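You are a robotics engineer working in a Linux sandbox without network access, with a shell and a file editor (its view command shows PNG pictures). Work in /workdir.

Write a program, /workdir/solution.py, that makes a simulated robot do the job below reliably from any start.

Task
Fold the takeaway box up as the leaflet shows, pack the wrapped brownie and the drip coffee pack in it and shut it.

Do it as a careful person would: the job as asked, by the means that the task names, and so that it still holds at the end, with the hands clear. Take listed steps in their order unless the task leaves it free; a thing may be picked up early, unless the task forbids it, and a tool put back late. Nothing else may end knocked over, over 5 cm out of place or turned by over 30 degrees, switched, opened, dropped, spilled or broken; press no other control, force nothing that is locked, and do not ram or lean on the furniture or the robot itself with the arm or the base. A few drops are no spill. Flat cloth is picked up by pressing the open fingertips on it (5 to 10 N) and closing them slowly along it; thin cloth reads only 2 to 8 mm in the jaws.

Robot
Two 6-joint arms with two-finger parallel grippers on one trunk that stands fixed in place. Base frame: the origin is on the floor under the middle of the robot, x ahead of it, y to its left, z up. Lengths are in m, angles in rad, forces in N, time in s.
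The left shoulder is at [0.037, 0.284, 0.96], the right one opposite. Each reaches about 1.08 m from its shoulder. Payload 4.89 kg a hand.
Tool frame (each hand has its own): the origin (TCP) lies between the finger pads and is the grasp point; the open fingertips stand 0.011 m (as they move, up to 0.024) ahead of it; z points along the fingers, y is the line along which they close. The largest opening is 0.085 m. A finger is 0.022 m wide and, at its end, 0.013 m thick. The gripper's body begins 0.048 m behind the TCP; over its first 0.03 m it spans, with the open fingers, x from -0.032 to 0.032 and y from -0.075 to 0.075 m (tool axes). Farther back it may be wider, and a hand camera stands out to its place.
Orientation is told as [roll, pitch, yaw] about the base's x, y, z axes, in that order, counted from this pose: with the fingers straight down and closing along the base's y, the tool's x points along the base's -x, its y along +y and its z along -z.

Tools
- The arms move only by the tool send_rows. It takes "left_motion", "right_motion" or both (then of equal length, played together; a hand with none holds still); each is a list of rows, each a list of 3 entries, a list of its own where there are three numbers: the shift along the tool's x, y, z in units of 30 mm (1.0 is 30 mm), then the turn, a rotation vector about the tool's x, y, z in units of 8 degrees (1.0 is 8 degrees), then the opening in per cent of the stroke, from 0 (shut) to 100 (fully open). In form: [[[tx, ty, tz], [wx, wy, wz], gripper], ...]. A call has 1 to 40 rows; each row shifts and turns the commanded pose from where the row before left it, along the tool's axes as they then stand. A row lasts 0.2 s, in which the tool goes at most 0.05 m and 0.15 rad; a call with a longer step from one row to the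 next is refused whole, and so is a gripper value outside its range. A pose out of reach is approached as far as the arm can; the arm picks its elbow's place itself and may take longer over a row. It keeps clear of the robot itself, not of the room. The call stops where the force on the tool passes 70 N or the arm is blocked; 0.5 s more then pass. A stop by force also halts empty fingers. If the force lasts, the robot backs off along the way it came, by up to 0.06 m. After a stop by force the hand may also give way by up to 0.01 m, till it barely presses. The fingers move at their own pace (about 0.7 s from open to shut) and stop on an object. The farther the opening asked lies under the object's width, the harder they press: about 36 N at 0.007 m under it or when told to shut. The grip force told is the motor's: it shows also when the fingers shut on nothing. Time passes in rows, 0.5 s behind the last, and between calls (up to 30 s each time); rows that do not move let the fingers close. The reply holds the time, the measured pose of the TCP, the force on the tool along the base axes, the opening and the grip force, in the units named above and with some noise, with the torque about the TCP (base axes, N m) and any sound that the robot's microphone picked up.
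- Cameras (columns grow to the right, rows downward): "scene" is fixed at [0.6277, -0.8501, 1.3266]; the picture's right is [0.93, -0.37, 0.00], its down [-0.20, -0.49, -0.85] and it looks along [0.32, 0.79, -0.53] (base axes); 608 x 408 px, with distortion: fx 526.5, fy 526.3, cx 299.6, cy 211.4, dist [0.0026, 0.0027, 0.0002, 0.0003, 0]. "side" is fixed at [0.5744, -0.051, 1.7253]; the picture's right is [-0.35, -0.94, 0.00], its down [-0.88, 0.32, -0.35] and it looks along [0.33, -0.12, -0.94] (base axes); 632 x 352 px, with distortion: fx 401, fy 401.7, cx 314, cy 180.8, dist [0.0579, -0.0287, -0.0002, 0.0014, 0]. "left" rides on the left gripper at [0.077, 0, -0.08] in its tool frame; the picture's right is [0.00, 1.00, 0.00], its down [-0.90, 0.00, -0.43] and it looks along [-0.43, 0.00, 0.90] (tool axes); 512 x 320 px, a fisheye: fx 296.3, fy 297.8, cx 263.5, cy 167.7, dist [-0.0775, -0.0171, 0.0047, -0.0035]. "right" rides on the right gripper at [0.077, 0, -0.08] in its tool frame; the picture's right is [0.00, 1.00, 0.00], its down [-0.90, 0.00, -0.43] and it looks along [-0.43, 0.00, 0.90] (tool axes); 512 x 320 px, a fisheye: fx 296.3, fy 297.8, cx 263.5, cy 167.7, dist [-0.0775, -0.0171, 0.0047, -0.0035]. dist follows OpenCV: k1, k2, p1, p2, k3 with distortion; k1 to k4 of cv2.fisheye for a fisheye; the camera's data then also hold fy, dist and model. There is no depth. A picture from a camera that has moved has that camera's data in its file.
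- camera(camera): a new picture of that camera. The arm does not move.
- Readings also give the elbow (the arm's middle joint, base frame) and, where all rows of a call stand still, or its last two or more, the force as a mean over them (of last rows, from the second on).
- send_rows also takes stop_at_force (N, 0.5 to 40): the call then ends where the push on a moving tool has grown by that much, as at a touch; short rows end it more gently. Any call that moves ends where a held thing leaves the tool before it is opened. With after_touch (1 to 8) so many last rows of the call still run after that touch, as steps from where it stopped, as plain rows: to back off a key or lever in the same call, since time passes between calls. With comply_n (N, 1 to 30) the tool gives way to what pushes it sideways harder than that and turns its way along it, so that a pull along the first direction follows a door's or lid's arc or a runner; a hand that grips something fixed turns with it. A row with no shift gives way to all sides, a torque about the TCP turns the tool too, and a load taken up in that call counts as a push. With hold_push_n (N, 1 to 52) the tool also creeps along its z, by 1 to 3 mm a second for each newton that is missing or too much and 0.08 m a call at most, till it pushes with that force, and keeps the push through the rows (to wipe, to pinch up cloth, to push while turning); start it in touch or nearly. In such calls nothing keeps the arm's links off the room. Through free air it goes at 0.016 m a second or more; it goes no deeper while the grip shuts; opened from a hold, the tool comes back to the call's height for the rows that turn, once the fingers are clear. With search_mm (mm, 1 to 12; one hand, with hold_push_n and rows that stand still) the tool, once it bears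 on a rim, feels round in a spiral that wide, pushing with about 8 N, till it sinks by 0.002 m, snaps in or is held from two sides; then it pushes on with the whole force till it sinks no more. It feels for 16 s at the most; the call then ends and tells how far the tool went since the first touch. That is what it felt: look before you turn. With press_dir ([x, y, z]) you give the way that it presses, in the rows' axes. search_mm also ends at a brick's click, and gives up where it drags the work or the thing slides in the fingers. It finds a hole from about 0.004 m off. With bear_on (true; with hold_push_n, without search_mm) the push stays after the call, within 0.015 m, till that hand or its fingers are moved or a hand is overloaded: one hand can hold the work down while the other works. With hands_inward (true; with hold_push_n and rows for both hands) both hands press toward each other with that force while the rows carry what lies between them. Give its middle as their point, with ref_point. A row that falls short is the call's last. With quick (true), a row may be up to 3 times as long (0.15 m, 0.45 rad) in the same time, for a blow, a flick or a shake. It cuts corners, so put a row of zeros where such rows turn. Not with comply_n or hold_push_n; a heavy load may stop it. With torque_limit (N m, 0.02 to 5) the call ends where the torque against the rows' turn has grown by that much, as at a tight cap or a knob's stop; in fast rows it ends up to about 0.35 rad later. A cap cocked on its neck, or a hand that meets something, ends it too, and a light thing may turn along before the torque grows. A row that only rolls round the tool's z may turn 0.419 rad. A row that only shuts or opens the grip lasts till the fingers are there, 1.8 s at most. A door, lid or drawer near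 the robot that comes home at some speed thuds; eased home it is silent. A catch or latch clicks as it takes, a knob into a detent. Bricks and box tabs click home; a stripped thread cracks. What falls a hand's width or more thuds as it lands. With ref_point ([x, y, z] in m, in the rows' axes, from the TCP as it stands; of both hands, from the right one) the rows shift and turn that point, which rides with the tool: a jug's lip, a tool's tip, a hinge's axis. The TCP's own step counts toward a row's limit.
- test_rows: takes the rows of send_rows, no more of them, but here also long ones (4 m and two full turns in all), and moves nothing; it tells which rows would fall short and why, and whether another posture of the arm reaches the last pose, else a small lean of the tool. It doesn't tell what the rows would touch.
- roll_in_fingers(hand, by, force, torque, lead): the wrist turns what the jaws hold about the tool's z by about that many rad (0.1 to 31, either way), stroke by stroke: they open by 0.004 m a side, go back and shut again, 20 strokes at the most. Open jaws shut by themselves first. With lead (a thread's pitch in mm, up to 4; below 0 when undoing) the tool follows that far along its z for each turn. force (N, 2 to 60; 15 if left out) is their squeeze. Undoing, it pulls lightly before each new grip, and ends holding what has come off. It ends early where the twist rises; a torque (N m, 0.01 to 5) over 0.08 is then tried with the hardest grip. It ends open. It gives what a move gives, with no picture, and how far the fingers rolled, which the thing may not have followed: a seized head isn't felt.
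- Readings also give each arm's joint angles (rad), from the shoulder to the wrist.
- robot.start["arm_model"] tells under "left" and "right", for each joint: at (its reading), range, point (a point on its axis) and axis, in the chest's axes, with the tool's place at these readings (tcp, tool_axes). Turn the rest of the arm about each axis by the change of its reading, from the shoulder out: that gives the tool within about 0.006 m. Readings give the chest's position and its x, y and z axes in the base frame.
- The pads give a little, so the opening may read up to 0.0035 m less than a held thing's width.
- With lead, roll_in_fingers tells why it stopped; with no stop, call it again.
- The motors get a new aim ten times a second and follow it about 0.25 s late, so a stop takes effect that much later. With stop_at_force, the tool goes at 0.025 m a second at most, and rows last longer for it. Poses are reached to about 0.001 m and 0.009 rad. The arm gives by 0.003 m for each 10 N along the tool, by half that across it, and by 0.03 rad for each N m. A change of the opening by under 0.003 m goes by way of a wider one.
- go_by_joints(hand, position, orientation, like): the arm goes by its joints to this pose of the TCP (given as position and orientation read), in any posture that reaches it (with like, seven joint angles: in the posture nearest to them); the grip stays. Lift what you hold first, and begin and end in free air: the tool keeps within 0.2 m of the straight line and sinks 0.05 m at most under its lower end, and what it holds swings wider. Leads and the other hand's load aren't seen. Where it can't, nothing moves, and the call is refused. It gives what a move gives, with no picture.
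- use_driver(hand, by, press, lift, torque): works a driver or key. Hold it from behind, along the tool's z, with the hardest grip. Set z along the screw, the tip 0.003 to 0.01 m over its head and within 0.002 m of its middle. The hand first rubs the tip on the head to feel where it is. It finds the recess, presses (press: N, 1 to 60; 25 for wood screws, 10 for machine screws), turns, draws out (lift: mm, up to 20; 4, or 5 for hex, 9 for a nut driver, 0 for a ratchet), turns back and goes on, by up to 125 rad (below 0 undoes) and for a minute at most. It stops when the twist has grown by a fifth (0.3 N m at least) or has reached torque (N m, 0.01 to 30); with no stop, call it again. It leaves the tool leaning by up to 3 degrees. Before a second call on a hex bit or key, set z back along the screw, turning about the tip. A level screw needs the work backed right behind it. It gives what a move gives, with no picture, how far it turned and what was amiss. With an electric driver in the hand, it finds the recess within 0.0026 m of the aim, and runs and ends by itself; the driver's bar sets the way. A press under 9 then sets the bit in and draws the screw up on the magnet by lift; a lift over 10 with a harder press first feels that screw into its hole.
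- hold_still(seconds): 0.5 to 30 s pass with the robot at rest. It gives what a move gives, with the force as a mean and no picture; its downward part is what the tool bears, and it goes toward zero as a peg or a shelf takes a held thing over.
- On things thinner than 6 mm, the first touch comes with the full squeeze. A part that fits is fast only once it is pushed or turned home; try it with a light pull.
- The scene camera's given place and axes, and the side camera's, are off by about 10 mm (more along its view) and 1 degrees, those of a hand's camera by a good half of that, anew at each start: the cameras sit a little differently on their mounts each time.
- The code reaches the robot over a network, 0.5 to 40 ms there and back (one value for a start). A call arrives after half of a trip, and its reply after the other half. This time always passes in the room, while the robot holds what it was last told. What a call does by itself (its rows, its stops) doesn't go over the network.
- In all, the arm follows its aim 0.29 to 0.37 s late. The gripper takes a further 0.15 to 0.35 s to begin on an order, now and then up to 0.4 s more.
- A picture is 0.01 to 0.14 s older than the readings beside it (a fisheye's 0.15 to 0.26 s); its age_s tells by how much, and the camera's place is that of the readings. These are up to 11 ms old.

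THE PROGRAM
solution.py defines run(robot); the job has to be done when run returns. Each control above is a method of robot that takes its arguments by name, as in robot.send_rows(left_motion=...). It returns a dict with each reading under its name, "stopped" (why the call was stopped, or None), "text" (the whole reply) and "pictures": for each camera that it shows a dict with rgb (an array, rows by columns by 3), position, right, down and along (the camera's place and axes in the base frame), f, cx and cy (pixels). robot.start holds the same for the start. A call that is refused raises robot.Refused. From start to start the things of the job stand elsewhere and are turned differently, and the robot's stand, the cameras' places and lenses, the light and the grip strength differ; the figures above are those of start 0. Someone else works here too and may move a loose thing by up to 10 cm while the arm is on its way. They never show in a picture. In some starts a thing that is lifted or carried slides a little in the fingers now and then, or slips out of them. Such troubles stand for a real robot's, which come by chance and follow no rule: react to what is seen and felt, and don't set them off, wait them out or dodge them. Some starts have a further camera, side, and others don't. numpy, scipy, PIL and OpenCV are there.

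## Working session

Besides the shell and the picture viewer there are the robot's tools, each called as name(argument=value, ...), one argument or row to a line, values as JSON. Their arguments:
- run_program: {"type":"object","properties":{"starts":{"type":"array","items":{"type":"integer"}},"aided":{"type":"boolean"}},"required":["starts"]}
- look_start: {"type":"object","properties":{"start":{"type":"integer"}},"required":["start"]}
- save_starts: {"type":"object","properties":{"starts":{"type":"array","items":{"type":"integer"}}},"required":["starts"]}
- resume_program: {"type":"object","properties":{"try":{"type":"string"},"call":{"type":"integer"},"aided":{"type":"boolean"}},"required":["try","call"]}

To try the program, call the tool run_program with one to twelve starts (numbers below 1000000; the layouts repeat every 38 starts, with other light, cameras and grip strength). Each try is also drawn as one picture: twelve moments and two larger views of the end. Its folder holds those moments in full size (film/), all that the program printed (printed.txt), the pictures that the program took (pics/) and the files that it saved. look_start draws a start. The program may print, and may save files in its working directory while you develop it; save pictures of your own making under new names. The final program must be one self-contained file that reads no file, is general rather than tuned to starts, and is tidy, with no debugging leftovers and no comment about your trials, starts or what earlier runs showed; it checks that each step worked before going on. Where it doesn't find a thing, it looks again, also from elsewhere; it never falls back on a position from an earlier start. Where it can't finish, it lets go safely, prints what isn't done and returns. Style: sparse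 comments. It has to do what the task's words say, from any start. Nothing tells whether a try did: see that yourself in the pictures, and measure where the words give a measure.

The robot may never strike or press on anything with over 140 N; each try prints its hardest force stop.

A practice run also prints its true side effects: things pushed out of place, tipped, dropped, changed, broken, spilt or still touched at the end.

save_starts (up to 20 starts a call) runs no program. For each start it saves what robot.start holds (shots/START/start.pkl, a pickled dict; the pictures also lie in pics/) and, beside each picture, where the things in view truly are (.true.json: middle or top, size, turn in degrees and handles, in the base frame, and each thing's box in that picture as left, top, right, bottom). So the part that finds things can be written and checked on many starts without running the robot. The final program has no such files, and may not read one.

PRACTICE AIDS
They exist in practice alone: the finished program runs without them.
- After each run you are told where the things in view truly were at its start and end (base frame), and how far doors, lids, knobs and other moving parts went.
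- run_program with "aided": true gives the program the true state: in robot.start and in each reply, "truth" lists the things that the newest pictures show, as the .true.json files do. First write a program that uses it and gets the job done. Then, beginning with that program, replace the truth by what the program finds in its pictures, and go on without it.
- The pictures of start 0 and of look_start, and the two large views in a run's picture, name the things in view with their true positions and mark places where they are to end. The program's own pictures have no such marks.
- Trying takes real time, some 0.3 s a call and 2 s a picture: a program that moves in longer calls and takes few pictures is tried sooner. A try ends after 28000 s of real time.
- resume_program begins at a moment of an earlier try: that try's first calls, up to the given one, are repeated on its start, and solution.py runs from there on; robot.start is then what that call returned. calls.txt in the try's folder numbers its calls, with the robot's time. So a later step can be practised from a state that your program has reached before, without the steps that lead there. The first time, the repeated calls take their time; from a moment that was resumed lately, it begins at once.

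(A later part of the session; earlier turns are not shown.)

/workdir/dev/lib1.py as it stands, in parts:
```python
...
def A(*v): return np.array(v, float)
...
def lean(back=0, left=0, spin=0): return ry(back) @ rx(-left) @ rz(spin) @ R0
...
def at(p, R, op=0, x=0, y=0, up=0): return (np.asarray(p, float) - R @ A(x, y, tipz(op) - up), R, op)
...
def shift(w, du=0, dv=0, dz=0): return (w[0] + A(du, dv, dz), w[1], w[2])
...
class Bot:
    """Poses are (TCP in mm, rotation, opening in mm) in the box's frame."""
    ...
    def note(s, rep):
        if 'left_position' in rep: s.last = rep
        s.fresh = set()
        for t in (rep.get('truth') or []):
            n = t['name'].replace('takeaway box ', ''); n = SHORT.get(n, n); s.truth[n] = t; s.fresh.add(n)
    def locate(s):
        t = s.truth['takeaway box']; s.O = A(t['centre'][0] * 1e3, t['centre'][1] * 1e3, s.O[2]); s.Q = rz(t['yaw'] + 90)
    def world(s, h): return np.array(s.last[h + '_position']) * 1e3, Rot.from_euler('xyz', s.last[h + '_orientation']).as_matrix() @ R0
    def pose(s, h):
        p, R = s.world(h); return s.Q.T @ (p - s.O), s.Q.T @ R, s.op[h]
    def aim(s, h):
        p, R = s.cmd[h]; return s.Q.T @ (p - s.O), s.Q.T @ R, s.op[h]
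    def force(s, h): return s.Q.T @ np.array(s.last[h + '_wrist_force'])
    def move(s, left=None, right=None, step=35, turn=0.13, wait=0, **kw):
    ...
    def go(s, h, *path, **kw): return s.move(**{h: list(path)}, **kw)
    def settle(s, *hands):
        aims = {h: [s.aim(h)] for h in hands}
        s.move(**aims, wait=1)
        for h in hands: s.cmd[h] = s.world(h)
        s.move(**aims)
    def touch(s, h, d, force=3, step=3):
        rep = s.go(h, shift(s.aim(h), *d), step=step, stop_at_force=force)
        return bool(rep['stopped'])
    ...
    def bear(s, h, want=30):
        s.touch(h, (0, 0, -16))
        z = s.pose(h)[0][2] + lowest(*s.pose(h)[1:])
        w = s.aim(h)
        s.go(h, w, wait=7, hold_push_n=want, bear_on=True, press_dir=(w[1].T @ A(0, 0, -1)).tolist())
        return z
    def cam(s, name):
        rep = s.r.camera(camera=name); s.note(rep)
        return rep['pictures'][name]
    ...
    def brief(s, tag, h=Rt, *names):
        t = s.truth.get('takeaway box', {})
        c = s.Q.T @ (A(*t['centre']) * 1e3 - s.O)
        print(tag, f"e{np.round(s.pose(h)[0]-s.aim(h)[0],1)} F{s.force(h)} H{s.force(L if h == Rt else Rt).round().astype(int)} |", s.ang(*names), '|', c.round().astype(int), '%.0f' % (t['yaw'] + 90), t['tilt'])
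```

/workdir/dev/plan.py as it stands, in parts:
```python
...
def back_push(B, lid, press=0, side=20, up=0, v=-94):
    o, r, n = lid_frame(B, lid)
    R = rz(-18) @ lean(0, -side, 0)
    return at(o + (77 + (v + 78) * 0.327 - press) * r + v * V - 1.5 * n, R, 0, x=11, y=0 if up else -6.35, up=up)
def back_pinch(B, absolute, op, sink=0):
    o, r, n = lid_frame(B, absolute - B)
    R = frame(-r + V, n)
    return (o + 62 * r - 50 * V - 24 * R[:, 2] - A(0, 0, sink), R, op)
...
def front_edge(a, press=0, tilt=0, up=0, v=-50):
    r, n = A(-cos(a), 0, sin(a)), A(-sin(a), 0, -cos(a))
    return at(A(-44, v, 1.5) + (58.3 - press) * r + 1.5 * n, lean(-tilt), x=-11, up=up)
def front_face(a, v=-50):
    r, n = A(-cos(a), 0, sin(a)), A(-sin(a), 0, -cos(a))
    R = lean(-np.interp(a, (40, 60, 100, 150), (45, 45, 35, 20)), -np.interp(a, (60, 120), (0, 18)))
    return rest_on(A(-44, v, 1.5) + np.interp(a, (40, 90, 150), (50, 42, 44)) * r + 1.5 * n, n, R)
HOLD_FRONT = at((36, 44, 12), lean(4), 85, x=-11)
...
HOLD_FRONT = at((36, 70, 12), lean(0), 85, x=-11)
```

View /workdir/v/a.png

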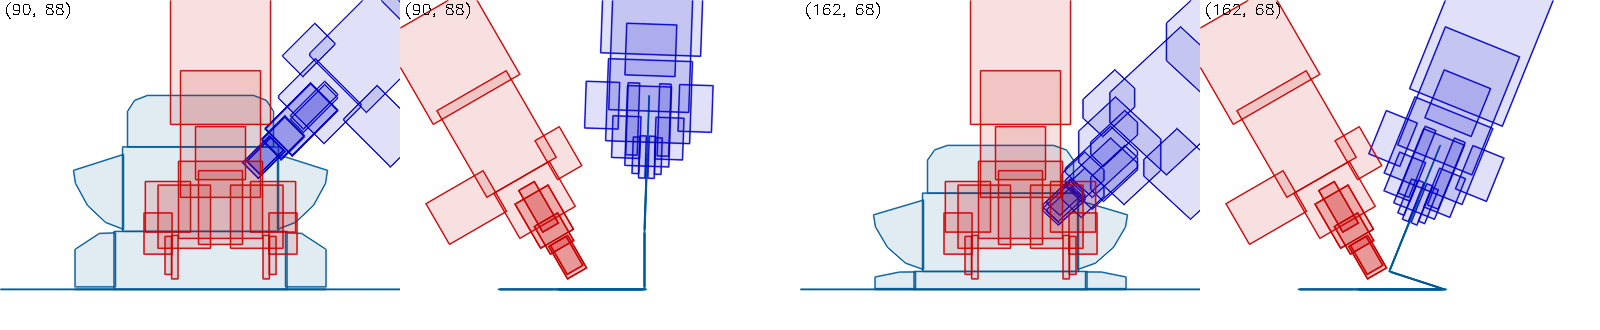

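```bash
cd /workdir; cat >> dev/plan.py <<'E'
HOLD_BACK = at((-33, -20, 12), lean(-30, 0, 0), 85, x=11)
E
cat > dev/job.py <<'E'
SIDE = {1: L, -1: Rt}; SN = {1: 'L', -1: 'R'}
def down(w): return (w[1].T @ A(0, 0, -1)).tolist()
def back_off(w, d): return shift(w, *(-d * w[1][:, 2]))
def drag(b):
    hold = shift(HOLD_BACK, du=4, dv=20)
    b.move(left=[shift(hold, dz=100), hold]); b.settle(L)
    b.bear(L, 20); w = b.aim(L)
    b.go(L, shift(w, du=700 - b.O[0]), step=6, hold_push_n=20, press_dir=down(w)); b.brief('drag', L)
    b.go(L, shift(b.aim(L), dz=15), step=8); b.locate()
def raise_back(b):
    sc = shift(back_push(0, 0, -9, v=-97), dz=8)
    b.move(left=[shift(HOLD_BACK, dz=5), HOLD_BACK], right=[shift(sc, dz=100), sc]); b.settle(L, Rt)
    b.bear(L, 40); b.locate()
    b.touch(Rt, (0, 0, -16)); dz = b.aim(Rt)[0][2] - back_push(0, 0)[0][2]
    P = lambda a: shift(back_push(0, a, 6, v=-97), dz=dz)
    b.go(Rt, P(0), step=3)
    b.go(Rt, *[P(a) for a in (2, 5, 10, 15, 20, 25, 30, 35, 40, 45, 50)], step=8); b.brief('bite1')
    Q = lambda B, l, p=0: back_push(B, l, p, 35, 12, -95)
    b.go(Rt, P(40), P(30), shift(P(25), du=14), Q(0, 20, -12))
    b.go(Rt, Q(0, 20, 4), step=4)
    b.go(Rt, *[Q(B, l, 3) for B, l in ((3, 28), (10, 35), (20, 42), (30, 48), (40, 53), (50, 58), (65, 65))], step=8); b.brief('bite2')
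    b.go(Rt, Q(50, 55), Q(35, 40), shift(Q(30, 30), 15, -40, 15))
    w = back_pinch(22, 62, 85)
    b.go(Rt, shift(b.aim(Rt), dv=-30, dz=30), back_off(w, 70)); b.settle(Rt); b.cam('scene'); b.brief('off')
    b.go(Rt, w, step=15)
    b.go(Rt, back_pinch(22, 62, 0), wait=4); print(b.last['right_opening'], b.last['right_grasp_force'])
    b.go(Rt, *[back_pinch(B, a, 0, 1) for B, a in ((40, 70), (60, 80), (90, 88), (105, 85), (120, 80), (138, 75), (148, 72))], step=10); b.brief('148')
    for B, a in ((156, 70), (162, 68), (167, 68)):
        b.go(Rt, back_pinch(B, a, 0, 1), step=5); b.brief(str(B))
    b.go(Rt, *[back_pinch(B, a, 0, 1) for B, a in ((150, 68), (135, 66), (120, 62), (105, 60))], step=10); b.brief('back')
    w = back_pinch(105, 60, 60)
    b.go(Rt, w, wait=3); b.go(Rt, back_off(w, 80)); b.cam('scene'); b.brief('off')
def raise_front(b):
    b.go(L, shift(b.aim(L), dz=25), step=10)
    sc = shift(front_edge(0, -9), dz=8)
    b.move(left=[shift(HOLD_FRONT, du=-30, dz=20), shift(HOLD_FRONT, du=-20), HOLD_FRONT], right=[shift(b.aim(Rt), du=-120, dz=30), shift(sc, dz=60, dv=-40), sc]); b.settle(L, Rt)
    b.bear(L, 40); b.locate(); b.brief('held')
    b.touch(Rt, (0, 0, -14)); dz = b.aim(Rt)[0][2] - front_edge(0)[0][2]
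    P = lambda a: shift(front_edge(a, 5), dz=dz)
    b.go(Rt, P(0), step=3)
    b.go(Rt, *[P(a) for a in (3, 8, 15, 25, 33, 40)], step=8); b.brief('40')
    b.go(Rt, P(30), shift(P(20), du=-12), front_edge(15, -10, 20, 7))
    b.go(Rt, front_edge(15, 3, 20, 7), front_edge(22, 3, 28, 7), front_edge(30, 2, 36, 7), front_edge(38, 2, 45, 7), step=5)
    for seg in ((45, 60, 75, 90, 105, 120, 135, 150), (160,), (168,), (174,)):
        b.go(Rt, *[front_face(a) for a in seg], step=10); b.brief(f'{seg[-1]}')
    b.go(Rt, *[front_face(a) for a in (160, 140, 120, 100, 80, 70)], step=15); b.brief('off')
def run(robot):
    b = Bot(robot); b.locate()
    for f in STEPS: print('--', f); eval(f)
E
cat > mk.sh <<'E'
#!/bin/bash
(cat dev/lib1.py dev/plan.py dev/job.py; python3 -c "import sys; print('STEPS =', sys.argv[1:])" "$@") > solution.py
python3 -m py_compile solution.py
E
chmod +x mk.sh; ./mk.sh 'drag(b)' 'raise_back(b)' 'raise_front(b)'
```

```text
(no output)
```

run_program(
  starts=[2],
  aided=true,
)

```text
start 2: the program ran to its end; ended at 97 s after 51 calls; force stops 0; side effects: takeaway box is still touched; takeaway box left side is still touched; picture: runs/037_start2/film.png
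truly, at the start (base frame, m): takeaway box middle [0.75, -0.04, 0.749], turned -90.0 degrees; wrapped brownie middle [0.855, 0.251, 0.756], turned 109.0 degrees; takeaway box inside top [0.754, -0.04, 0.751], turned -90.0 degrees; drip coffee pack middle [0.904, -0.25, 0.756], turned -167.0 degrees; takeaway box left inner wall middle [0.75, 0.141, 0.749], turned to -0.0 degrees (shut 90.0, open 0.0); takeaway box left wall top middle [0.75, 0.11, 0.749], turned to -0.0 degrees (shut 90.0, open 0.0); takeaway box left front ear middle [0.679, 0.064, 0.749], turned to -0.0 degrees (shut 90.0, open 0.0); takeaway box right inner wall middle [0.75, -0.221, 0.749], turned to -0.0 degrees (shut 90.0, open 0.0); takeaway box left outer wall middle [0.75, 0.078, 0.749], turned to 0.0 degrees (shut 90.0, open 0.0); takeaway box right front ear middle [0.679, -0.144, 0.749], turned to -0.0 degrees (shut 90.0, open 0.0); takeaway box right wall top middle [0.75, -0.19, 0.749], turned to -0.0 degrees (shut 90.0, open 0.0); takeaway box right outer wall middle [0.75, -0.158, 0.749], turned to 0.0 degrees (shut 90.0, open 0.0); takeaway box left back ear middle [0.821, 0.064, 0.749], turned to 0.0 degrees (shut 90.0, open 0.0); takeaway box right back ear middle [0.821, -0.144, 0.749], turned to 0.0 degrees (shut 90.0, open 0.0); takeaway box front wall middle [0.677, -0.04, 0.749], turned to 0.0 degrees (shut 90.0, open 0.0); takeaway box left lid wing middle [0.894, 0.058, 0.749], turned to 0.0 degrees (shut 90.0, open 0.0)
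truly, at the end (base frame, m): takeaway box middle [0.726, -0.045, 0.749], turned -91.0 degrees; wrapped brownie middle [0.856, 0.251, 0.756], turned 109.0 degrees; takeaway box inside top [0.73, -0.045, 0.751], turned -91.0 degrees; drip coffee pack middle [0.905, -0.25, 0.756], turned -167.0 degrees; takeaway box left outer wall middle [0.728, 0.072, 0.749], turned to -0.0 degrees (shut 90.0, open 0.0); takeaway box left back ear middle [0.787, 0.055, 0.774], turned to -29.0 degrees (shut 90.0, open 0.0); takeaway box left front ear middle [0.656, 0.06, 0.75], turned to 0.1 degrees (shut 90.0, open 0.0); takeaway box left wall top middle [0.728, 0.105, 0.749], turned to 0.6 degrees (shut 90.0, open 0.0); takeaway box front wall middle [0.653, -0.044, 0.75], turned to 0.1 degrees (shut 90.0, open 0.0); takeaway box right front ear middle [0.653, -0.148, 0.75], turned to 0.1 degrees (shut 90.0, open 0.0); takeaway box back wall middle [0.777, -0.046, 0.778], turned to 76.5 degrees (shut 90.0, open 0.0); takeaway box left inner wall middle [0.729, 0.136, 0.75], turned to -0.0 degrees (shut 90.0, open 0.0); takeaway box left lid wing middle [0.817, 0.051, 0.833], turned to 0.0 degrees (shut 90.0, open 0.0); takeaway box right outer wall middle [0.724, -0.163, 0.75], turned to 0.1 degrees (shut 90.0, open 0.0); box board middle [0.836, -0.04, 0.744], turned -90.0 degrees; takeaway box lid middle [0.816, -0.047, 0.834], turned to -35.8 degrees (shut 90.0, open 0.0)
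truly, parts that move: takeaway box left inner wall turns from 90 (shut) to 0 (open) degrees: -0 at the start, -0 to -0 on the way, -0 at the end; takeaway box left wall top turns from 90 (shut) to 0 (open) degrees: -0 at the start, -0 to 0.6 on the way, 0.6 at the end; takeaway box left front ear turns from 90 (shut) to 0 (open) degrees: -0 at the start, -0 to 0.1 on the way, 0.1 at the end; takeaway box right inner wall turns from 90 (shut) to 0 (open) degrees: -0 at the start, -0 to -0 on the way, -0 at the end; takeaway box left outer wall turns from 90 (shut) to 0 (open) degrees: 0 at the start, -0.1 to 0.4 on the way, -0 at the end; takeaway box right front ear turns from 90 (shut) to 0 (open) degrees: -0 at the start, -0 to 0.1 on the way, 0.1 at the end; takeaway box right wall top turns from 90 (shut) to 0 (open) degrees: -0 at the start, -0 to -0 on the way, -0 at the end; takeaway box right outer wall turns from 90 (shut) to 0 (open) degrees: 0 at the start, 0 to 0.3 on the way, 0.1 at the end
-- drag(b)
drag e[0. 0. 0.] F[ 8.3 -0.1 18.1] H[-1  0  0] |  | [-48  -1   1] 1 0
   (false loss) stopped in row 2 (left hand): the 
-- raise_back(b)
bite1 e[ 2.3 -1.4  3.6] F[ 7.2 -1.4  4.2] H[-9  7 41] | lid=44.8 wR=12.0 | [ 0 -1  1] 0 0
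bite2 e[ 1.8 -0.7  0.5] F[ 2.  -2.9  2.3] H[-7  4 41] | B=62.0 lid=71.5 wR=12.3 | [ 0 -1  1] 0 0
off e[ 1.1 -0.6 -0.2] F[-0.3 -0.8  0.1] H[-5  2 41] | B=25.9 lid=33.5 wR=1.4 | [ 1 -1  1] 0 0
0.0031 29.0
148 e[3.3 1.1 6.7] F[4.7 1.9 8.8] H[-6  2 42] | eBL=-6.6 eBR=-6.7 F=1.4 B=138.7 lid=-65.0 wR=-0.8 flap=-1.3 | [ 1 -2  1] 0 0
156 e[4.3 1.2 8.3] F[ 4.3  1.1 13.7] H[-4  2 38] | eBL=-20.8 eBR=-20.8 F=1.4 B=144.8 lid=-74.0 wR=-1.2 flap=-0.9 | [ 1 -2  1] 0 0
162 e[ 3.1  1.  10.6] F[ 5.4  1.5 15.2] H[-3  1 40] | eBL=-35.2 eBR=-35.2 F=1.4 B=149.4 lid=-80.0 wR=-1.2 flap=-0.9 | [ 1 -2  1] 0 0
167 e[1.9 1.3 8.8] F[2.3 1.1 9.9] H[-4  2 41] | eBL=-62.3 eBR=-62.3 F=1.4 B=156.6 lid=-87.7 wR=-1.2 flap=-0.9 | [ 1 -2  1] 0 0
back e[1.2 0.4 0.6] F[ 2.   1.4 -5.3] H[-4  2 42] | eBL=-29.1 eBR=-29.1 F=1.4 B=101.6 lid=-41.2 wR=-1.2 flap=-1.0 | [ 1 -2  2] 0 1
off e[-1.3  1.2  0.9] F[-0.6 -0.4 -0.2] H[-5  3 40] | eBL=-29.1 eBR=-29.1 F=1.4 B=78.9 lid=-35.6 wR=-1.2 flap=-1.0 | [ 1 -2  1] 1 0
-- raise_front(b)
   (false loss) stopped in row 1 (left hand): the 
held e[-1.1 -0.1  1. ] F[-1.  -0.1 -0.2] H[-12   3  40] | tL=0.6 eBL=-29.1 F=1.2 B=76.5 lid=-35.7 | [0 0 1] -1 0
40 e[-1.7 -1.3  0.3] F[ 0.1  0.5 -0.9] H[-7  2 39] | tL=0.6 eBL=-29.1 B=76.5 lid=-35.7 | [2 0 1] -1 0
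150 e[-2.3 -0.1  0.3] F[-0.1  0.2 -0.2] H[-6  1 39] | tL=0.6 eBL=-29.0 eBR=-29.0 B=76.5 | [3 0 1] -1 0
160 e[-1.7  0.4  0.3] F[-0.9  0.1  0.7] H[-7  2 40] | tL=0.6 eBL=-29.0 eBR=-29.0 B=76.5 | [3 0 1] -1 0
168 e[-1.6 -0.3  0.9] F[-0.1  0.7 -0.1] H[-6  2 39] | tL=0.6 eBL=-29.0 eBR=-29.0 B=76.5 | [3 0 1] -1 0
174 e[-1.5 -0.6  1. ] F[ 0.2  0.  -0.5] H[-5  1 39] | tL=0.6 eBL=-29.0 eBR=-29.0 B=76.5 | [3 0 1] -1 0
off e[-1.1 -0.5  1.2] F[-0.2 -0.2  0.6] H[-5  0 38] | tL=0.6 eBL=-29.0 B=76.5 lid=-35.8 | [3 0 1] -1 0
```

View /workdir/runs/037_start2/film.png

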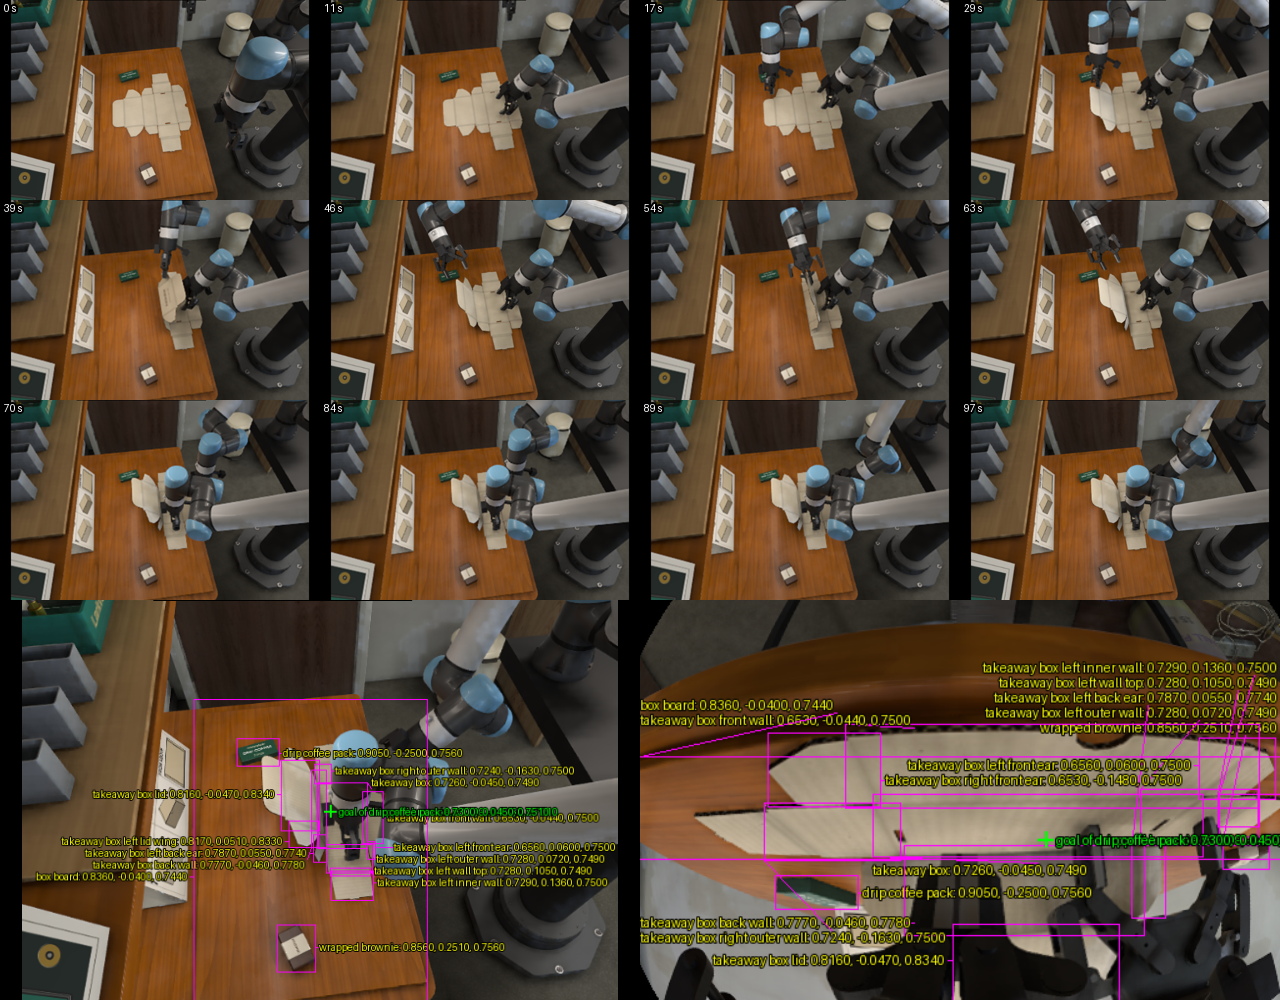

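```bash
cd /workdir; cut -c1-170 runs/037_start2/calls.txt | sed -n '26,48p'
```

```text
26 50.3 s send_rows
27 54.5 s send_rows
28 55.5 s send_rows
29 56.5 s send_rows
30 57.5 s send_rows
31 59.8 s send_rows
32 62.0 s send_rows
33 63.2 s send_rows
34 63.2 s camera
35 64.4 s send_rows
36 70.1 s send_rows
37 71.1 s send_rows
38 72.3 s send_rows
39 73.3 s send_rows
40 74.9 s send_rows
41 77.1 s send_rows
42 78.7 s send_rows
43 81.7 s send_rows
44 83.8 s send_rows
45 85.5 s send_rows
46 88.8 s send_rows
47 92.4 s send_rows
48 93.2 s send_rows
```

```bash
cd /workdir; cat >> dev/job.py <<'E'
def t1(b):
    b.go(L, shift(b.aim(L), dz=25), step=10); b.brief('lift', L)
    sc = shift(front_edge(0, -9), dz=8)
    b.go(Rt, shift(b.aim(Rt), du=-120, dz=30)); b.brief('r1', Rt)
    b.go(L, shift(HOLD_FRONT, du=-30, dz=20)); b.brief('l1', L)
    b.go(Rt, shift(sc, dz=60, dv=-40)); b.brief('r2', Rt)
    b.go(L, shift(HOLD_FRONT, du=-20)); b.brief('l2', L)
    b.go(Rt, sc); b.brief('r3', Rt)
    b.go(L, HOLD_FRONT); b.brief('l3', L)
E
./mk.sh 't1(b)'
```

```text
(no output)
```

resume_program(
  try="037_start2",
  call=34,
  aided=true,
)

```text
start 2: the program ran to its end; ended at 76 s after 7 calls; force stops 0; side effects: takeaway box is still touched; takeaway box left side is still touched; picture: runs/038_start2/film.png
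truly, at the start (base frame, m): takeaway box middle [0.75, -0.04, 0.749], turned -90.0 degrees; wrapped brownie middle [0.855, 0.251, 0.756], turned 109.0 degrees; takeaway box inside top [0.754, -0.04, 0.751], turned -90.0 degrees; drip coffee pack middle [0.904, -0.25, 0.756], turned -167.0 degrees; takeaway box left inner wall middle [0.75, 0.141, 0.749], turned to -0.0 degrees (shut 90.0, open 0.0); takeaway box left wall top middle [0.75, 0.11, 0.749], turned to -0.0 degrees (shut 90.0, open 0.0); takeaway box left front ear middle [0.679, 0.064, 0.749], turned to -0.0 degrees (shut 90.0, open 0.0); takeaway box right inner wall middle [0.75, -0.221, 0.749], turned to -0.0 degrees (shut 90.0, open 0.0); takeaway box left outer wall middle [0.75, 0.078, 0.749], turned to 0.0 degrees (shut 90.0, open 0.0); takeaway box right front ear middle [0.679, -0.144, 0.749], turned to -0.0 degrees (shut 90.0, open 0.0); takeaway box right wall top middle [0.75, -0.19, 0.749], turned to -0.0 degrees (shut 90.0, open 0.0); takeaway box right outer wall middle [0.75, -0.158, 0.749], turned to 0.0 degrees (shut 90.0, open 0.0); takeaway box left back ear middle [0.821, 0.064, 0.749], turned to 0.0 degrees (shut 90.0, open 0.0); takeaway box right back ear middle [0.821, -0.144, 0.749], turned to 0.0 degrees (shut 90.0, open 0.0); takeaway box front wall middle [0.677, -0.04, 0.749], turned to 0.0 degrees (shut 90.0, open 0.0); takeaway box left lid wing middle [0.894, 0.058, 0.749], turned to 0.0 degrees (shut 90.0, open 0.0)
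truly, at the end (base frame, m): takeaway box middle [0.722, -0.046, 0.749], turned -91.0 degrees; wrapped brownie middle [0.855, 0.251, 0.756], turned 109.0 degrees; takeaway box inside top [0.726, -0.046, 0.751], turned -91.0 degrees; drip coffee pack middle [0.904, -0.25, 0.756], turned -167.0 degrees; takeaway box left outer wall middle [0.724, 0.071, 0.749], turned to -0.0 degrees (shut 90.0, open 0.0); takeaway box left back ear middle [0.783, 0.054, 0.774], turned to -30.3 degrees (shut 90.0, open 0.0); takeaway box left wall top middle [0.725, 0.104, 0.749], turned to 0.4 degrees (shut 90.0, open 0.0); takeaway box left front ear middle [0.653, 0.059, 0.75], turned to 0.1 degrees (shut 90.0, open 0.0); takeaway box back wall middle [0.773, -0.047, 0.778], turned to 76.9 degrees (shut 90.0, open 0.0); takeaway box front wall middle [0.649, -0.045, 0.75], turned to 1.2 degrees (shut 90.0, open 0.0); takeaway box right front ear middle [0.649, -0.149, 0.75], turned to 0.1 degrees (shut 90.0, open 0.0); takeaway box left inner wall middle [0.726, 0.135, 0.75], turned to 0.0 degrees (shut 90.0, open 0.0); takeaway box left lid wing middle [0.813, 0.05, 0.833], turned to 0.1 degrees (shut 90.0, open 0.0); box board middle [0.835, -0.04, 0.744], turned -90.0 degrees; takeaway box lid middle [0.811, -0.048, 0.834], turned to -36.1 degrees (shut 90.0, open 0.0); takeaway box right outer wall middle [0.72, -0.164, 0.75], turned to 0.0 degrees (shut 90.0, open 0.0)
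truly, parts that move: takeaway box left inner wall turns from 90 (shut) to 0 (open) degrees: -0 at the start, -0 to -0 on the way, 0 at the end; takeaway box left wall top turns from 90 (shut) to 0 (open) degrees: -0 at the start, -0 to 0.5 on the way, 0.4 at the end; takeaway box left front ear turns from 90 (shut) to 0 (open) degrees: -0 at the start, -0 to 0.1 on the way, 0.1 at the end; takeaway box right inner wall turns from 90 (shut) to 0 (open) degrees: -0 at the start, -0 to -0 on the way, 0 at the end; takeaway box left outer wall turns from 90 (shut) to 0 (open) degrees: 0 at the start, 0 to 0.5 on the way, -0 at the end; takeaway box right front ear turns from 90 (shut) to 0 (open) degrees: -0 at the start, -0 to 0.1 on the way, 0.1 at the end; takeaway box right wall top turns from 90 (shut) to 0 (open) degrees: -0 at the start, -0 to -0 on the way, 0 at the end; takeaway box right outer wall turns from 90 (shut) to 0 (open) degrees: 0 at the start, 0 to 0.3 on the way, 0 at the end
-- t1(b)
lift e[  0.8   0.4 -20.5] F[-0.4 -0.5  0.1] H[-1  0  1] | F=1.4 B=78.9 wR=-1.5 eBR=-30.3 flap=-1.1 lid=-35.7 eBL=-30.3 | [0 0 1] 0 0
r1 e[-1.3 -3.1  2.3] F[ 0.3 -0.2 -0.5] H[0 1 0] | F=1.4 B=78.9 wR=-1.5 eBR=-30.3 lid=-35.7 eBL=-30.3 | [0 0 1] 0 0
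l1 e[ -0.4   1.2 -21.6] F[ 0.4  0.5 -0.9] H[0 0 1] | F=1.4 B=78.9 wR=-1.5 eBR=-30.3 lid=-35.7 eBL=-30.3 | [0 0 1] 0 0
r2 e[-0.3 -1.3  0.1] F[-0.3 -0.1 -0.3] H[0 0 0] | F=1.4 B=78.9 lid=-35.7 eBL=-30.3 | [0 0 1] 0 0
l2 e[ -1.5  -0.7 -10.1] F[-10.5   0.8  26.6] H[0 0 1] | F=1.3 B=78.4 lid=-35.7 eBL=-30.3 tL=0.5 | [ 4 -1  1] 0 0
r3 e[-2.6 -1.9 -0.4] F[ 0.5 -0.1  1. ] H[-10   1  27] | F=1.3 B=78.4 lid=-35.7 eBL=-30.3 tL=0.5 | [ 4 -1  1] 0 0
l3 e[ -2.2  -1.5 -11.5] F[-8.8  0.3 23.1] H[0 0 0] | F=1.2 B=76.9 lid=-36.1 eBL=-30.3 | [20 -3  1] -1 0
```

```bash
cd /workdir; python - <<'E'
s=open('dev/lib1.py').read()
s=s.replace("    def cam(s, name):","""    def release(s, h, up=12):
        s.go(h, shift(s.aim(h), dz=up + 20), step=10, wait=1); s.cmd[h] = s.world(h)
    def cam(s, name):""")
open('dev/lib1.py','w').write(s)
s=open('dev/job.py').read()
s=s[:s.index('def t1(b)')]
s=s.replace("b.go(L, shift(b.aim(L), dz=15), step=8); b.locate()","b.release(L); b.locate()")
s=s.replace("    b.go(L, shift(b.aim(L), dz=25), step=10)\n","    b.release(L, 20)\n")
s=s.replace("""    for seg in ((45, 60, 75, 90, 105, 120, 135, 150), (160,), (168,), (174,)):
""","""    b.go(Rt, *[front_face(a) for a in (45, 60, 75, 90, 105, 120)], step=10); b.brief('120', Rt, 'F')
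    b.go(Rt, *[front_face(a) for a in (100, 80, 60, 48)], step=15); b.brief('off', Rt, 'F')
    b.go(Rt, *[front_face(a) for a in (60, 75, 90, 105, 120)], step=10); b.brief('120', Rt, 'F')
    for i in range(2): b.note(b.r.hold_still(seconds=30)); b.brief('dwell', Rt, 'F')
    b.go(Rt, *[front_face(a) for a in (100, 80, 60, 48)], step=15); b.brief('off', Rt, 'F')
    for seg in ((60, 75, 90, 105, 120, 135, 150), (160,), (168,), (174,)):
""")
open('dev/job.py','w').write(s)
E
./mk.sh 'raise_front(b)'
```

```text
(no output)
```

resume_program(
  try="037_start2",
  call=34,
  aided=true,
)

```text
start 2: the program ran to its end; ended at 167 s after 22 calls; force stops 0; side effects: takeaway box is still touched; takeaway box left side is still touched; picture: runs/039_start2/film.png
truly, at the start (base frame, m): takeaway box middle [0.75, -0.04, 0.749], turned -90.0 degrees; wrapped brownie middle [0.855, 0.251, 0.756], turned 109.0 degrees; takeaway box inside top [0.754, -0.04, 0.751], turned -90.0 degrees; drip coffee pack middle [0.904, -0.25, 0.756], turned -167.0 degrees; takeaway box left inner wall middle [0.75, 0.141, 0.749], turned to -0.0 degrees (shut 90.0, open 0.0); takeaway box left wall top middle [0.75, 0.11, 0.749], turned to -0.0 degrees (shut 90.0, open 0.0); takeaway box left front ear middle [0.679, 0.064, 0.749], turned to -0.0 degrees (shut 90.0, open 0.0); takeaway box right inner wall middle [0.75, -0.221, 0.749], turned to -0.0 degrees (shut 90.0, open 0.0); takeaway box left outer wall middle [0.75, 0.078, 0.749], turned to 0.0 degrees (shut 90.0, open 0.0); takeaway box right front ear middle [0.679, -0.144, 0.749], turned to -0.0 degrees (shut 90.0, open 0.0); takeaway box right wall top middle [0.75, -0.19, 0.749], turned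 to -0.0 degrees (shut 90.0, open 0.0); takeaway box right outer wall middle [0.75, -0.158, 0.749], turned to 0.0 degrees (shut 90.0, open 0.0); takeaway box left back ear middle [0.821, 0.064, 0.749], turned to 0.0 degrees (shut 90.0, open 0.0); takeaway box right back ear middle [0.821, -0.144, 0.749], turned to 0.0 degrees (shut 90.0, open 0.0); takeaway box front wall middle [0.677, -0.04, 0.749], turned to 0.0 degrees (shut 90.0, open 0.0); takeaway box left lid wing middle [0.894, 0.058, 0.749], turned to 0.0 degrees (shut 90.0, open 0.0)
truly, at the end (base frame, m): takeaway box middle [0.706, -0.045, 0.749], turned -90.0 degrees; wrapped brownie middle [0.856, 0.25, 0.756], turned 109.0 degrees; takeaway box inside top [0.71, -0.045, 0.751], turned -90.0 degrees; drip coffee pack middle [0.905, -0.251, 0.756], turned -167.0 degrees; takeaway box left back ear middle [0.764, 0.057, 0.774], turned to -30.2 degrees (shut 90.0, open 0.0); takeaway box left outer wall middle [0.705, 0.073, 0.749], turned to -0.0 degrees (shut 90.0, open 0.0); takeaway box front wall middle [0.633, -0.045, 0.749], turned to -0.0 degrees (shut 90.0, open 0.0); takeaway box back wall middle [0.756, -0.045, 0.778], turned to 78.4 degrees (shut 90.0, open 0.0); takeaway box right front ear middle [0.635, -0.149, 0.75], turned to 0.1 degrees (shut 90.0, open 0.0); takeaway box left wall top middle [0.705, 0.105, 0.749], turned to 0.7 degrees (shut 90.0, open 0.0); takeaway box left lid wing middle [0.792, 0.053, 0.835], turned to 0.1 degrees (shut 90.0, open 0.0); takeaway box left front ear middle [0.634, 0.059, 0.75], turned to 0.1 degrees (shut 90.0, open 0.0); takeaway box left inner wall middle [0.705, 0.136, 0.75], turned to 0.0 degrees (shut 90.0, open 0.0); takeaway box lid middle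 [0.793, -0.044, 0.835], turned to -35.8 degrees (shut 90.0, open 0.0); box board middle [0.836, -0.041, 0.744], turned -90.0 degrees; takeaway box right outer wall middle [0.706, -0.162, 0.75], turned to 0.2 degrees (shut 90.0, open 0.0)
truly, parts that move: takeaway box left inner wall turns from 90 (shut) to 0 (open) degrees: -0 at the start, -0 to -0 on the way, 0 at the end; takeaway box left wall top turns from 90 (shut) to 0 (open) degrees: -0 at the start, -0 to 0.7 on the way, 0.7 at the end; takeaway box left front ear turns from 90 (shut) to 0 (open) degrees: -0 at the start, -0 to 0.1 on the way, 0.1 at the end; takeaway box right inner wall turns from 90 (shut) to 0 (open) degrees: -0 at the start, -0 to -0 on the way, -0 at the end; takeaway box left outer wall turns from 90 (shut) to 0 (open) degrees: 0 at the start, 0 to 0.2 on the way, -0 at the end; takeaway box right front ear turns from 90 (shut) to 0 (open) degrees: -0 at the start, -0 to 0.1 on the way, 0.1 at the end; takeaway box right wall top turns from 90 (shut) to 0 (open) degrees: -0 at the start, -0 to -0 on the way, -0 at the end; takeaway box right outer wall turns from 90 (shut) to 0 (open) degrees: 0 at the start, 0 to 0.3 on the way, 0.2 at the end
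-- raise_front(b)
held e[-1.4  0.3  2.6] F[0.4 0.  0.4] H[-12   5  40] | F=1.4 B=78.8 lid=-35.7 eBL=-30.3 tL=0.6 | [0 0 1] 0 0
40 e[-0.7 -0.9  0.5] F[-0.4 -0.2 -0.3] H[-7  3 38] | B=78.5 lid=-35.7 eBL=-30.3 tL=0.7 | [ 3 -1  1] 1 0
120 e[-2.1  0.5  2. ] F[-0.2  0.9 -0.9] H[-5  3 39] | F=-0.0 | [ 3 -1  1] 1 0
off e[-0.  -0.6  3.1] F[-0.1  0.4 -0.4] H[-4  3 37] | F=-0.0 | [ 3 -1  1] 1 0
120 e[-0.8  1.5  2.9] F[-0.2  0.1 -0.2] H[-3  3 39] | F=-0.0 | [ 3 -1  1] 1 0
dwell e[-0.5  1.4  2.6] F[0.3 0.  0.3] H[-1  0 39] | F=-0.0 | [ 4 -2  1] 0 0
dwell e[-0.5  1.5  2.6] F[ 1.  -0.6  0.1] H[ 0  1 39] | F=-0.0 | [ 4 -2  1] 0 0
off e[-0.1 -0.2  1.4] F[ 0.3 -0.2 -0.5] H[ 1  0 38] | F=-0.0 | [ 4 -2  1] 0 0
150 e[-1.1  0.2  2.3] F[0.9 0.8 1. ] H[ 0  1 40] | B=78.4 eBR=-30.2 eBL=-30.2 tL=0.7 | [ 4 -2  1] 0 0
160 e[-1.4  0.7  2.3] F[-0.1  0.2 -0.6] H[ 0  0 39] | B=78.4 eBR=-30.2 eBL=-30.2 tL=0.7 | [ 4 -2  1] 0 0
168 e[-1.3  1.3  2.9] F[ 0.1 -0.2  0.9] H[-1  0 38] | B=78.4 eBR=-30.2 eBL=-30.2 tL=0.7 | [ 4 -2  1] 0 0
174 e[-0.9  0.9  2.4] F[ 0.2  0.  -0.4] H[-1  0 40] | B=78.4 eBR=-30.2 eBL=-30.2 tL=0.7 | [ 4 -2  1] 0 0
off e[-1.2  0.9  1.4] F[-0.7 -0.3  0.2] H[ 0  0 38] | B=78.4 lid=-35.8 eBL=-30.2 tL=0.7 | [ 4 -2  1] 0 0
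```

```bash
cd /workdir; python - <<'E'
s=open('dev/lib1.py').read()
s=s.replace("""        s.go(h, w, wait=7, hold_push_n=want, bear_on=True, press_dir=(w[1].T @ A(0, 0, -1)).tolist())
        return z
""","""        kw = dict(hold_push_n=want, bear_on=True, press_dir=(w[1].T @ A(0, 0, -1)).tolist())
        s.go(h, w, wait=7, **kw)
        for i in range(3):
            f = s.force(h); print('   hold', f, s.pose(h)[0] - w[0])
            if np.hypot(*f[:2]) < 3: break
            s.go(h, shift(s.aim(h), *(f[:2] / 2.8)), wait=2, **kw)
        return z
""")
open('dev/lib1.py','w').write(s)
s=open('dev/job.py').read()
s=s.replace("""    P = lambda a: shift(front_edge(a, 5), dz=dz)
""","""    print(b.touch(Rt, (16, 0, 0), 2, 1.5), dz, b.aim(Rt)[0] - front_edge(0)[0], b.force(Rt)); du = b.aim(Rt)[0][0] - front_edge(0)[0][0]
    P = lambda a: shift(front_edge(a, 4), du, 0, dz)
""")
open('dev/job.py','w').write(s)
E
./mk.sh 'raise_front(b)'
```

```text
(no output)
```

resume_program(
  try="037_start2",
  call=34,
  aided=true,
)

```text
start 2: the program ran to its end; ended at 170 s after 24 calls; force stops 0; side effects: takeaway box is still touched; takeaway box left side is still touched; picture: runs/040_start2/film.png
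truly, at the start (base frame, m): takeaway box middle [0.75, -0.04, 0.749], turned -90.0 degrees; wrapped brownie middle [0.855, 0.251, 0.756], turned 109.0 degrees; takeaway box inside top [0.754, -0.04, 0.751], turned -90.0 degrees; drip coffee pack middle [0.904, -0.25, 0.756], turned -167.0 degrees; takeaway box left inner wall middle [0.75, 0.141, 0.749], turned to -0.0 degrees (shut 90.0, open 0.0); takeaway box left wall top middle [0.75, 0.11, 0.749], turned to -0.0 degrees (shut 90.0, open 0.0); takeaway box left front ear middle [0.679, 0.064, 0.749], turned to -0.0 degrees (shut 90.0, open 0.0); takeaway box right inner wall middle [0.75, -0.221, 0.749], turned to -0.0 degrees (shut 90.0, open 0.0); takeaway box left outer wall middle [0.75, 0.078, 0.749], turned to 0.0 degrees (shut 90.0, open 0.0); takeaway box right front ear middle [0.679, -0.144, 0.749], turned to -0.0 degrees (shut 90.0, open 0.0); takeaway box right wall top middle [0.75, -0.19, 0.749], turned to -0.0 degrees (shut 90.0, open 0.0); takeaway box right outer wall middle [0.75, -0.158, 0.749], turned to 0.0 degrees (shut 90.0, open 0.0); takeaway box left back ear middle [0.821, 0.064, 0.749], turned to 0.0 degrees (shut 90.0, open 0.0); takeaway box right back ear middle [0.821, -0.144, 0.749], turned to 0.0 degrees (shut 90.0, open 0.0); takeaway box front wall middle [0.677, -0.04, 0.749], turned to 0.0 degrees (shut 90.0, open 0.0); takeaway box left lid wing middle [0.894, 0.058, 0.749], turned to 0.0 degrees (shut 90.0, open 0.0)
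truly, at the end (base frame, m): takeaway box middle [0.704, -0.044, 0.749], turned -89.0 degrees; wrapped brownie middle [0.855, 0.251, 0.756], turned 109.0 degrees; takeaway box inside top [0.708, -0.044, 0.751], turned -89.0 degrees; drip coffee pack middle [0.904, -0.25, 0.756], turned -167.0 degrees; takeaway box left back ear middle [0.76, 0.058, 0.774], turned to -30.2 degrees (shut 90.0, open 0.0); takeaway box left outer wall middle [0.701, 0.073, 0.749], turned to -0.0 degrees (shut 90.0, open 0.0); takeaway box right front ear middle [0.649, -0.146, 0.776], turned to -33.7 degrees (shut 90.0, open 0.0); takeaway box front wall middle [0.658, -0.045, 0.778], turned to 86.4 degrees (shut 90.0, open 0.0); takeaway box back wall middle [0.753, -0.043, 0.778], turned to 78.7 degrees (shut 90.0, open 0.0); takeaway box left wall top middle [0.701, 0.106, 0.749], turned to 0.6 degrees (shut 90.0, open 0.0); takeaway box left front ear middle [0.645, 0.055, 0.776], turned to -34.9 degrees (shut 90.0, open 0.0); takeaway box left lid wing middle [0.788, 0.055, 0.835], turned to 0.1 degrees (shut 90.0, open 0.0); takeaway box left inner wall middle [0.7, 0.137, 0.75], turned to 0.0 degrees (shut 90.0, open 0.0); takeaway box lid middle [0.79, -0.042, 0.835], turned to -35.8 degrees (shut 90.0, open 0.0); takeaway box right outer wall middle [0.706, -0.162, 0.75], turned to 0.0 degrees (shut 90.0, open 0.0); box board middle [0.835, -0.04, 0.744], turned -90.0 degrees
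truly, parts that move: takeaway box left inner wall turns from 90 (shut) to 0 (open) degrees: -0 at the start, -0 to -0 on the way, 0 at the end; takeaway box left wall top turns from 90 (shut) to 0 (open) degrees: -0 at the start, -0 to 0.6 on the way, 0.6 at the end; takeaway box left front ear turns from 90 (shut) to 0 (open) degrees: -0 at the start, -73.7 to 0.1 on the way, -34.9 at the end; takeaway box right inner wall turns from 90 (shut) to 0 (open) degrees: -0 at the start, -0 to -0 on the way, -0 at the end; takeaway box left outer wall turns from 90 (shut) to 0 (open) degrees: 0 at the start, 0 to 0.2 on the way, -0 at the end; takeaway box right front ear turns from 90 (shut) to 0 (open) degrees: -0 at the start, -69.1 to 0.1 on the way, -33.7 at the end; takeaway box right wall top turns from 90 (shut) to 0 (open) degrees: -0 at the start, -0 to -0 on the way, -0 at the end; takeaway box right outer wall turns from 90 (shut) to 0 (open) degrees: 0 at the start, 0 to 0.3 on the way, 0 at the end
-- raise_front(b)
   hold [-11.8   3.2  40.1] [ 0.3 -0.3 -1. ]
   hold [ 2.3  0.2 39.1] [ 0.3  0.  -1. ]
held e[-1.5 -0.2  2.1] F[ 0.2 -0.1  0.2] H[ 2  0 39] | F=1.3 B=78.8 lid=-35.7 eBL=-30.3 | [0 0 1] 0 0
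True -6.000000000000021 [ 0.6 -0.1 -4.6] [-1.7  0.6  0.4]
40 e[-2.6 -1.5 -0.7] F[-10.5  -3.3   1.8] H[ 6 -1 39] | F=36.3 B=78.8 lid=-35.7 eBL=-30.3 tL=0.5 | [ 2 -1  1] 1 0
120 e[ 0.9 -0.   1.1] F[-3.3  0.9  0.9] H[ 4  1 39] | F=117.8 | [ 1 -1  1] 1 0
off e[1.5 1.3 0.9] F[-0.7 -0.5 -0.7] H[ 4 -1 38] | F=58.2 | [ 1 -1  1] 1 0
120 e[-0.5 -1.8  0.8] F[-2.4  1.   1.1] H[ 4  0 39] | F=116.8 | [ 1 -1  1] 1 0
dwell e[-0.7 -1.8  0.6] F[-2.2 -1.4  1.3] H[ 3  1 39] | F=117.2 | [ 1 -1  1] 1 0
dwell e[-0.7 -1.8  0.5] F[-1.6 -0.7 -0.1] H[ 3  0 39] | F=117.3 | [ 1 -1  1] 1 0
off e[ 1.4  0.4 -0.1] F[0.2 0.2 0.3] H[ 1  1 39] | F=69.0 | [ 1 -1  1] 1 0
150 e[-2.3  0.5  3. ] F[-11.9  -2.8   7.5] H[ 4  0 38] | F=143.3 B=78.7 eFR=-16.3 eBR=-30.2 eFL=-16.4 eBL=-30.2 tL=0.6 | [ 1 -1  1] 1 0
160 e[-3.5  0.5  6.4] F[-14.3  -2.5  13.6] H[ 3  1 39] | F=149.2 B=78.7 eFR=-32.9 eBR=-30.2 eFL=-32.9 eBL=-30.2 tL=0.6 | [ 1 -1  1] 1 0
168 e[-1.6  0.5  4.2] F[-10.1  -1.7   8.7] H[ 2  0 40] | F=158.5 B=78.7 eFR=-67.3 eBR=-30.2 eFL=-67.3 eBL=-30.2 tL=0.6 | [ 1 -1  1] 1 0
174 e[-2.2  0.6  6.6] F[-15.9  -1.6  14.1] H[ 4  0 40] | F=159.9 B=78.7 eFR=-69.1 eBR=-30.2 eFL=-73.7 eBL=-30.2 tL=0.6 | [ 2 -1  1] 1 0
off e[ 2.   0.8 -0.2] F[ 0.3  0.  -0.2] H[ 2  0 40] | F=86.4 B=78.7 eFR=-33.7 eFL=-34.9 lid=-35.8 eBL=-30.2 tL=0.6 | [ 2 -1  1] 1 0
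```

```bash
cd /workdir; cut -c1-100 runs/040_start2/calls.txt | sed -n '44,56p' | tr '\n' ';'; cat >> dev/job.py <<'E'
def t1(b):
    import time
    b.go(Rt, *[front_face(a) for a in (60, 75, 90, 105, 120)], step=10)
    for T in (0, 10, 20, 30, 60, 120):
        b.go(Rt, *[front_face(a) for a in (105, 120, 135, 142)], step=10); b.brief('in', Rt, 'F'); t0 = time.time()
        for i in range(-(-T // 30)): b.note(b.r.hold_still(seconds=min(T, 30)))
        b.brief(f'dwell {T} real {time.time()-t0:.0f}', Rt, 'F')
        b.go(Rt, *[front_face(a) for a in (130, 115, 105, 95, 85, 75, 65, 55)], step=6); b.brief('off', Rt, 'F')
        b.go(Rt, *[front_face(a) for a in (75, 90)], step=10)
E
./mk.sh 't1(b)'
```

```text
44 84.7 s send_rows;45 86.8 s send_rows;46 88.4 s send_rows;47 90.8 s send_rows;48 93.6 s send_rows;49 95.6 s send_rows;50 98.2 s send_rows;51 128.7 s hold_still;52 159.2 s hold_still;53 161.3 s send_rows;54 164.7 s send_rows;55 165.5 s send_rows;56 166.3 s send_rows;
```

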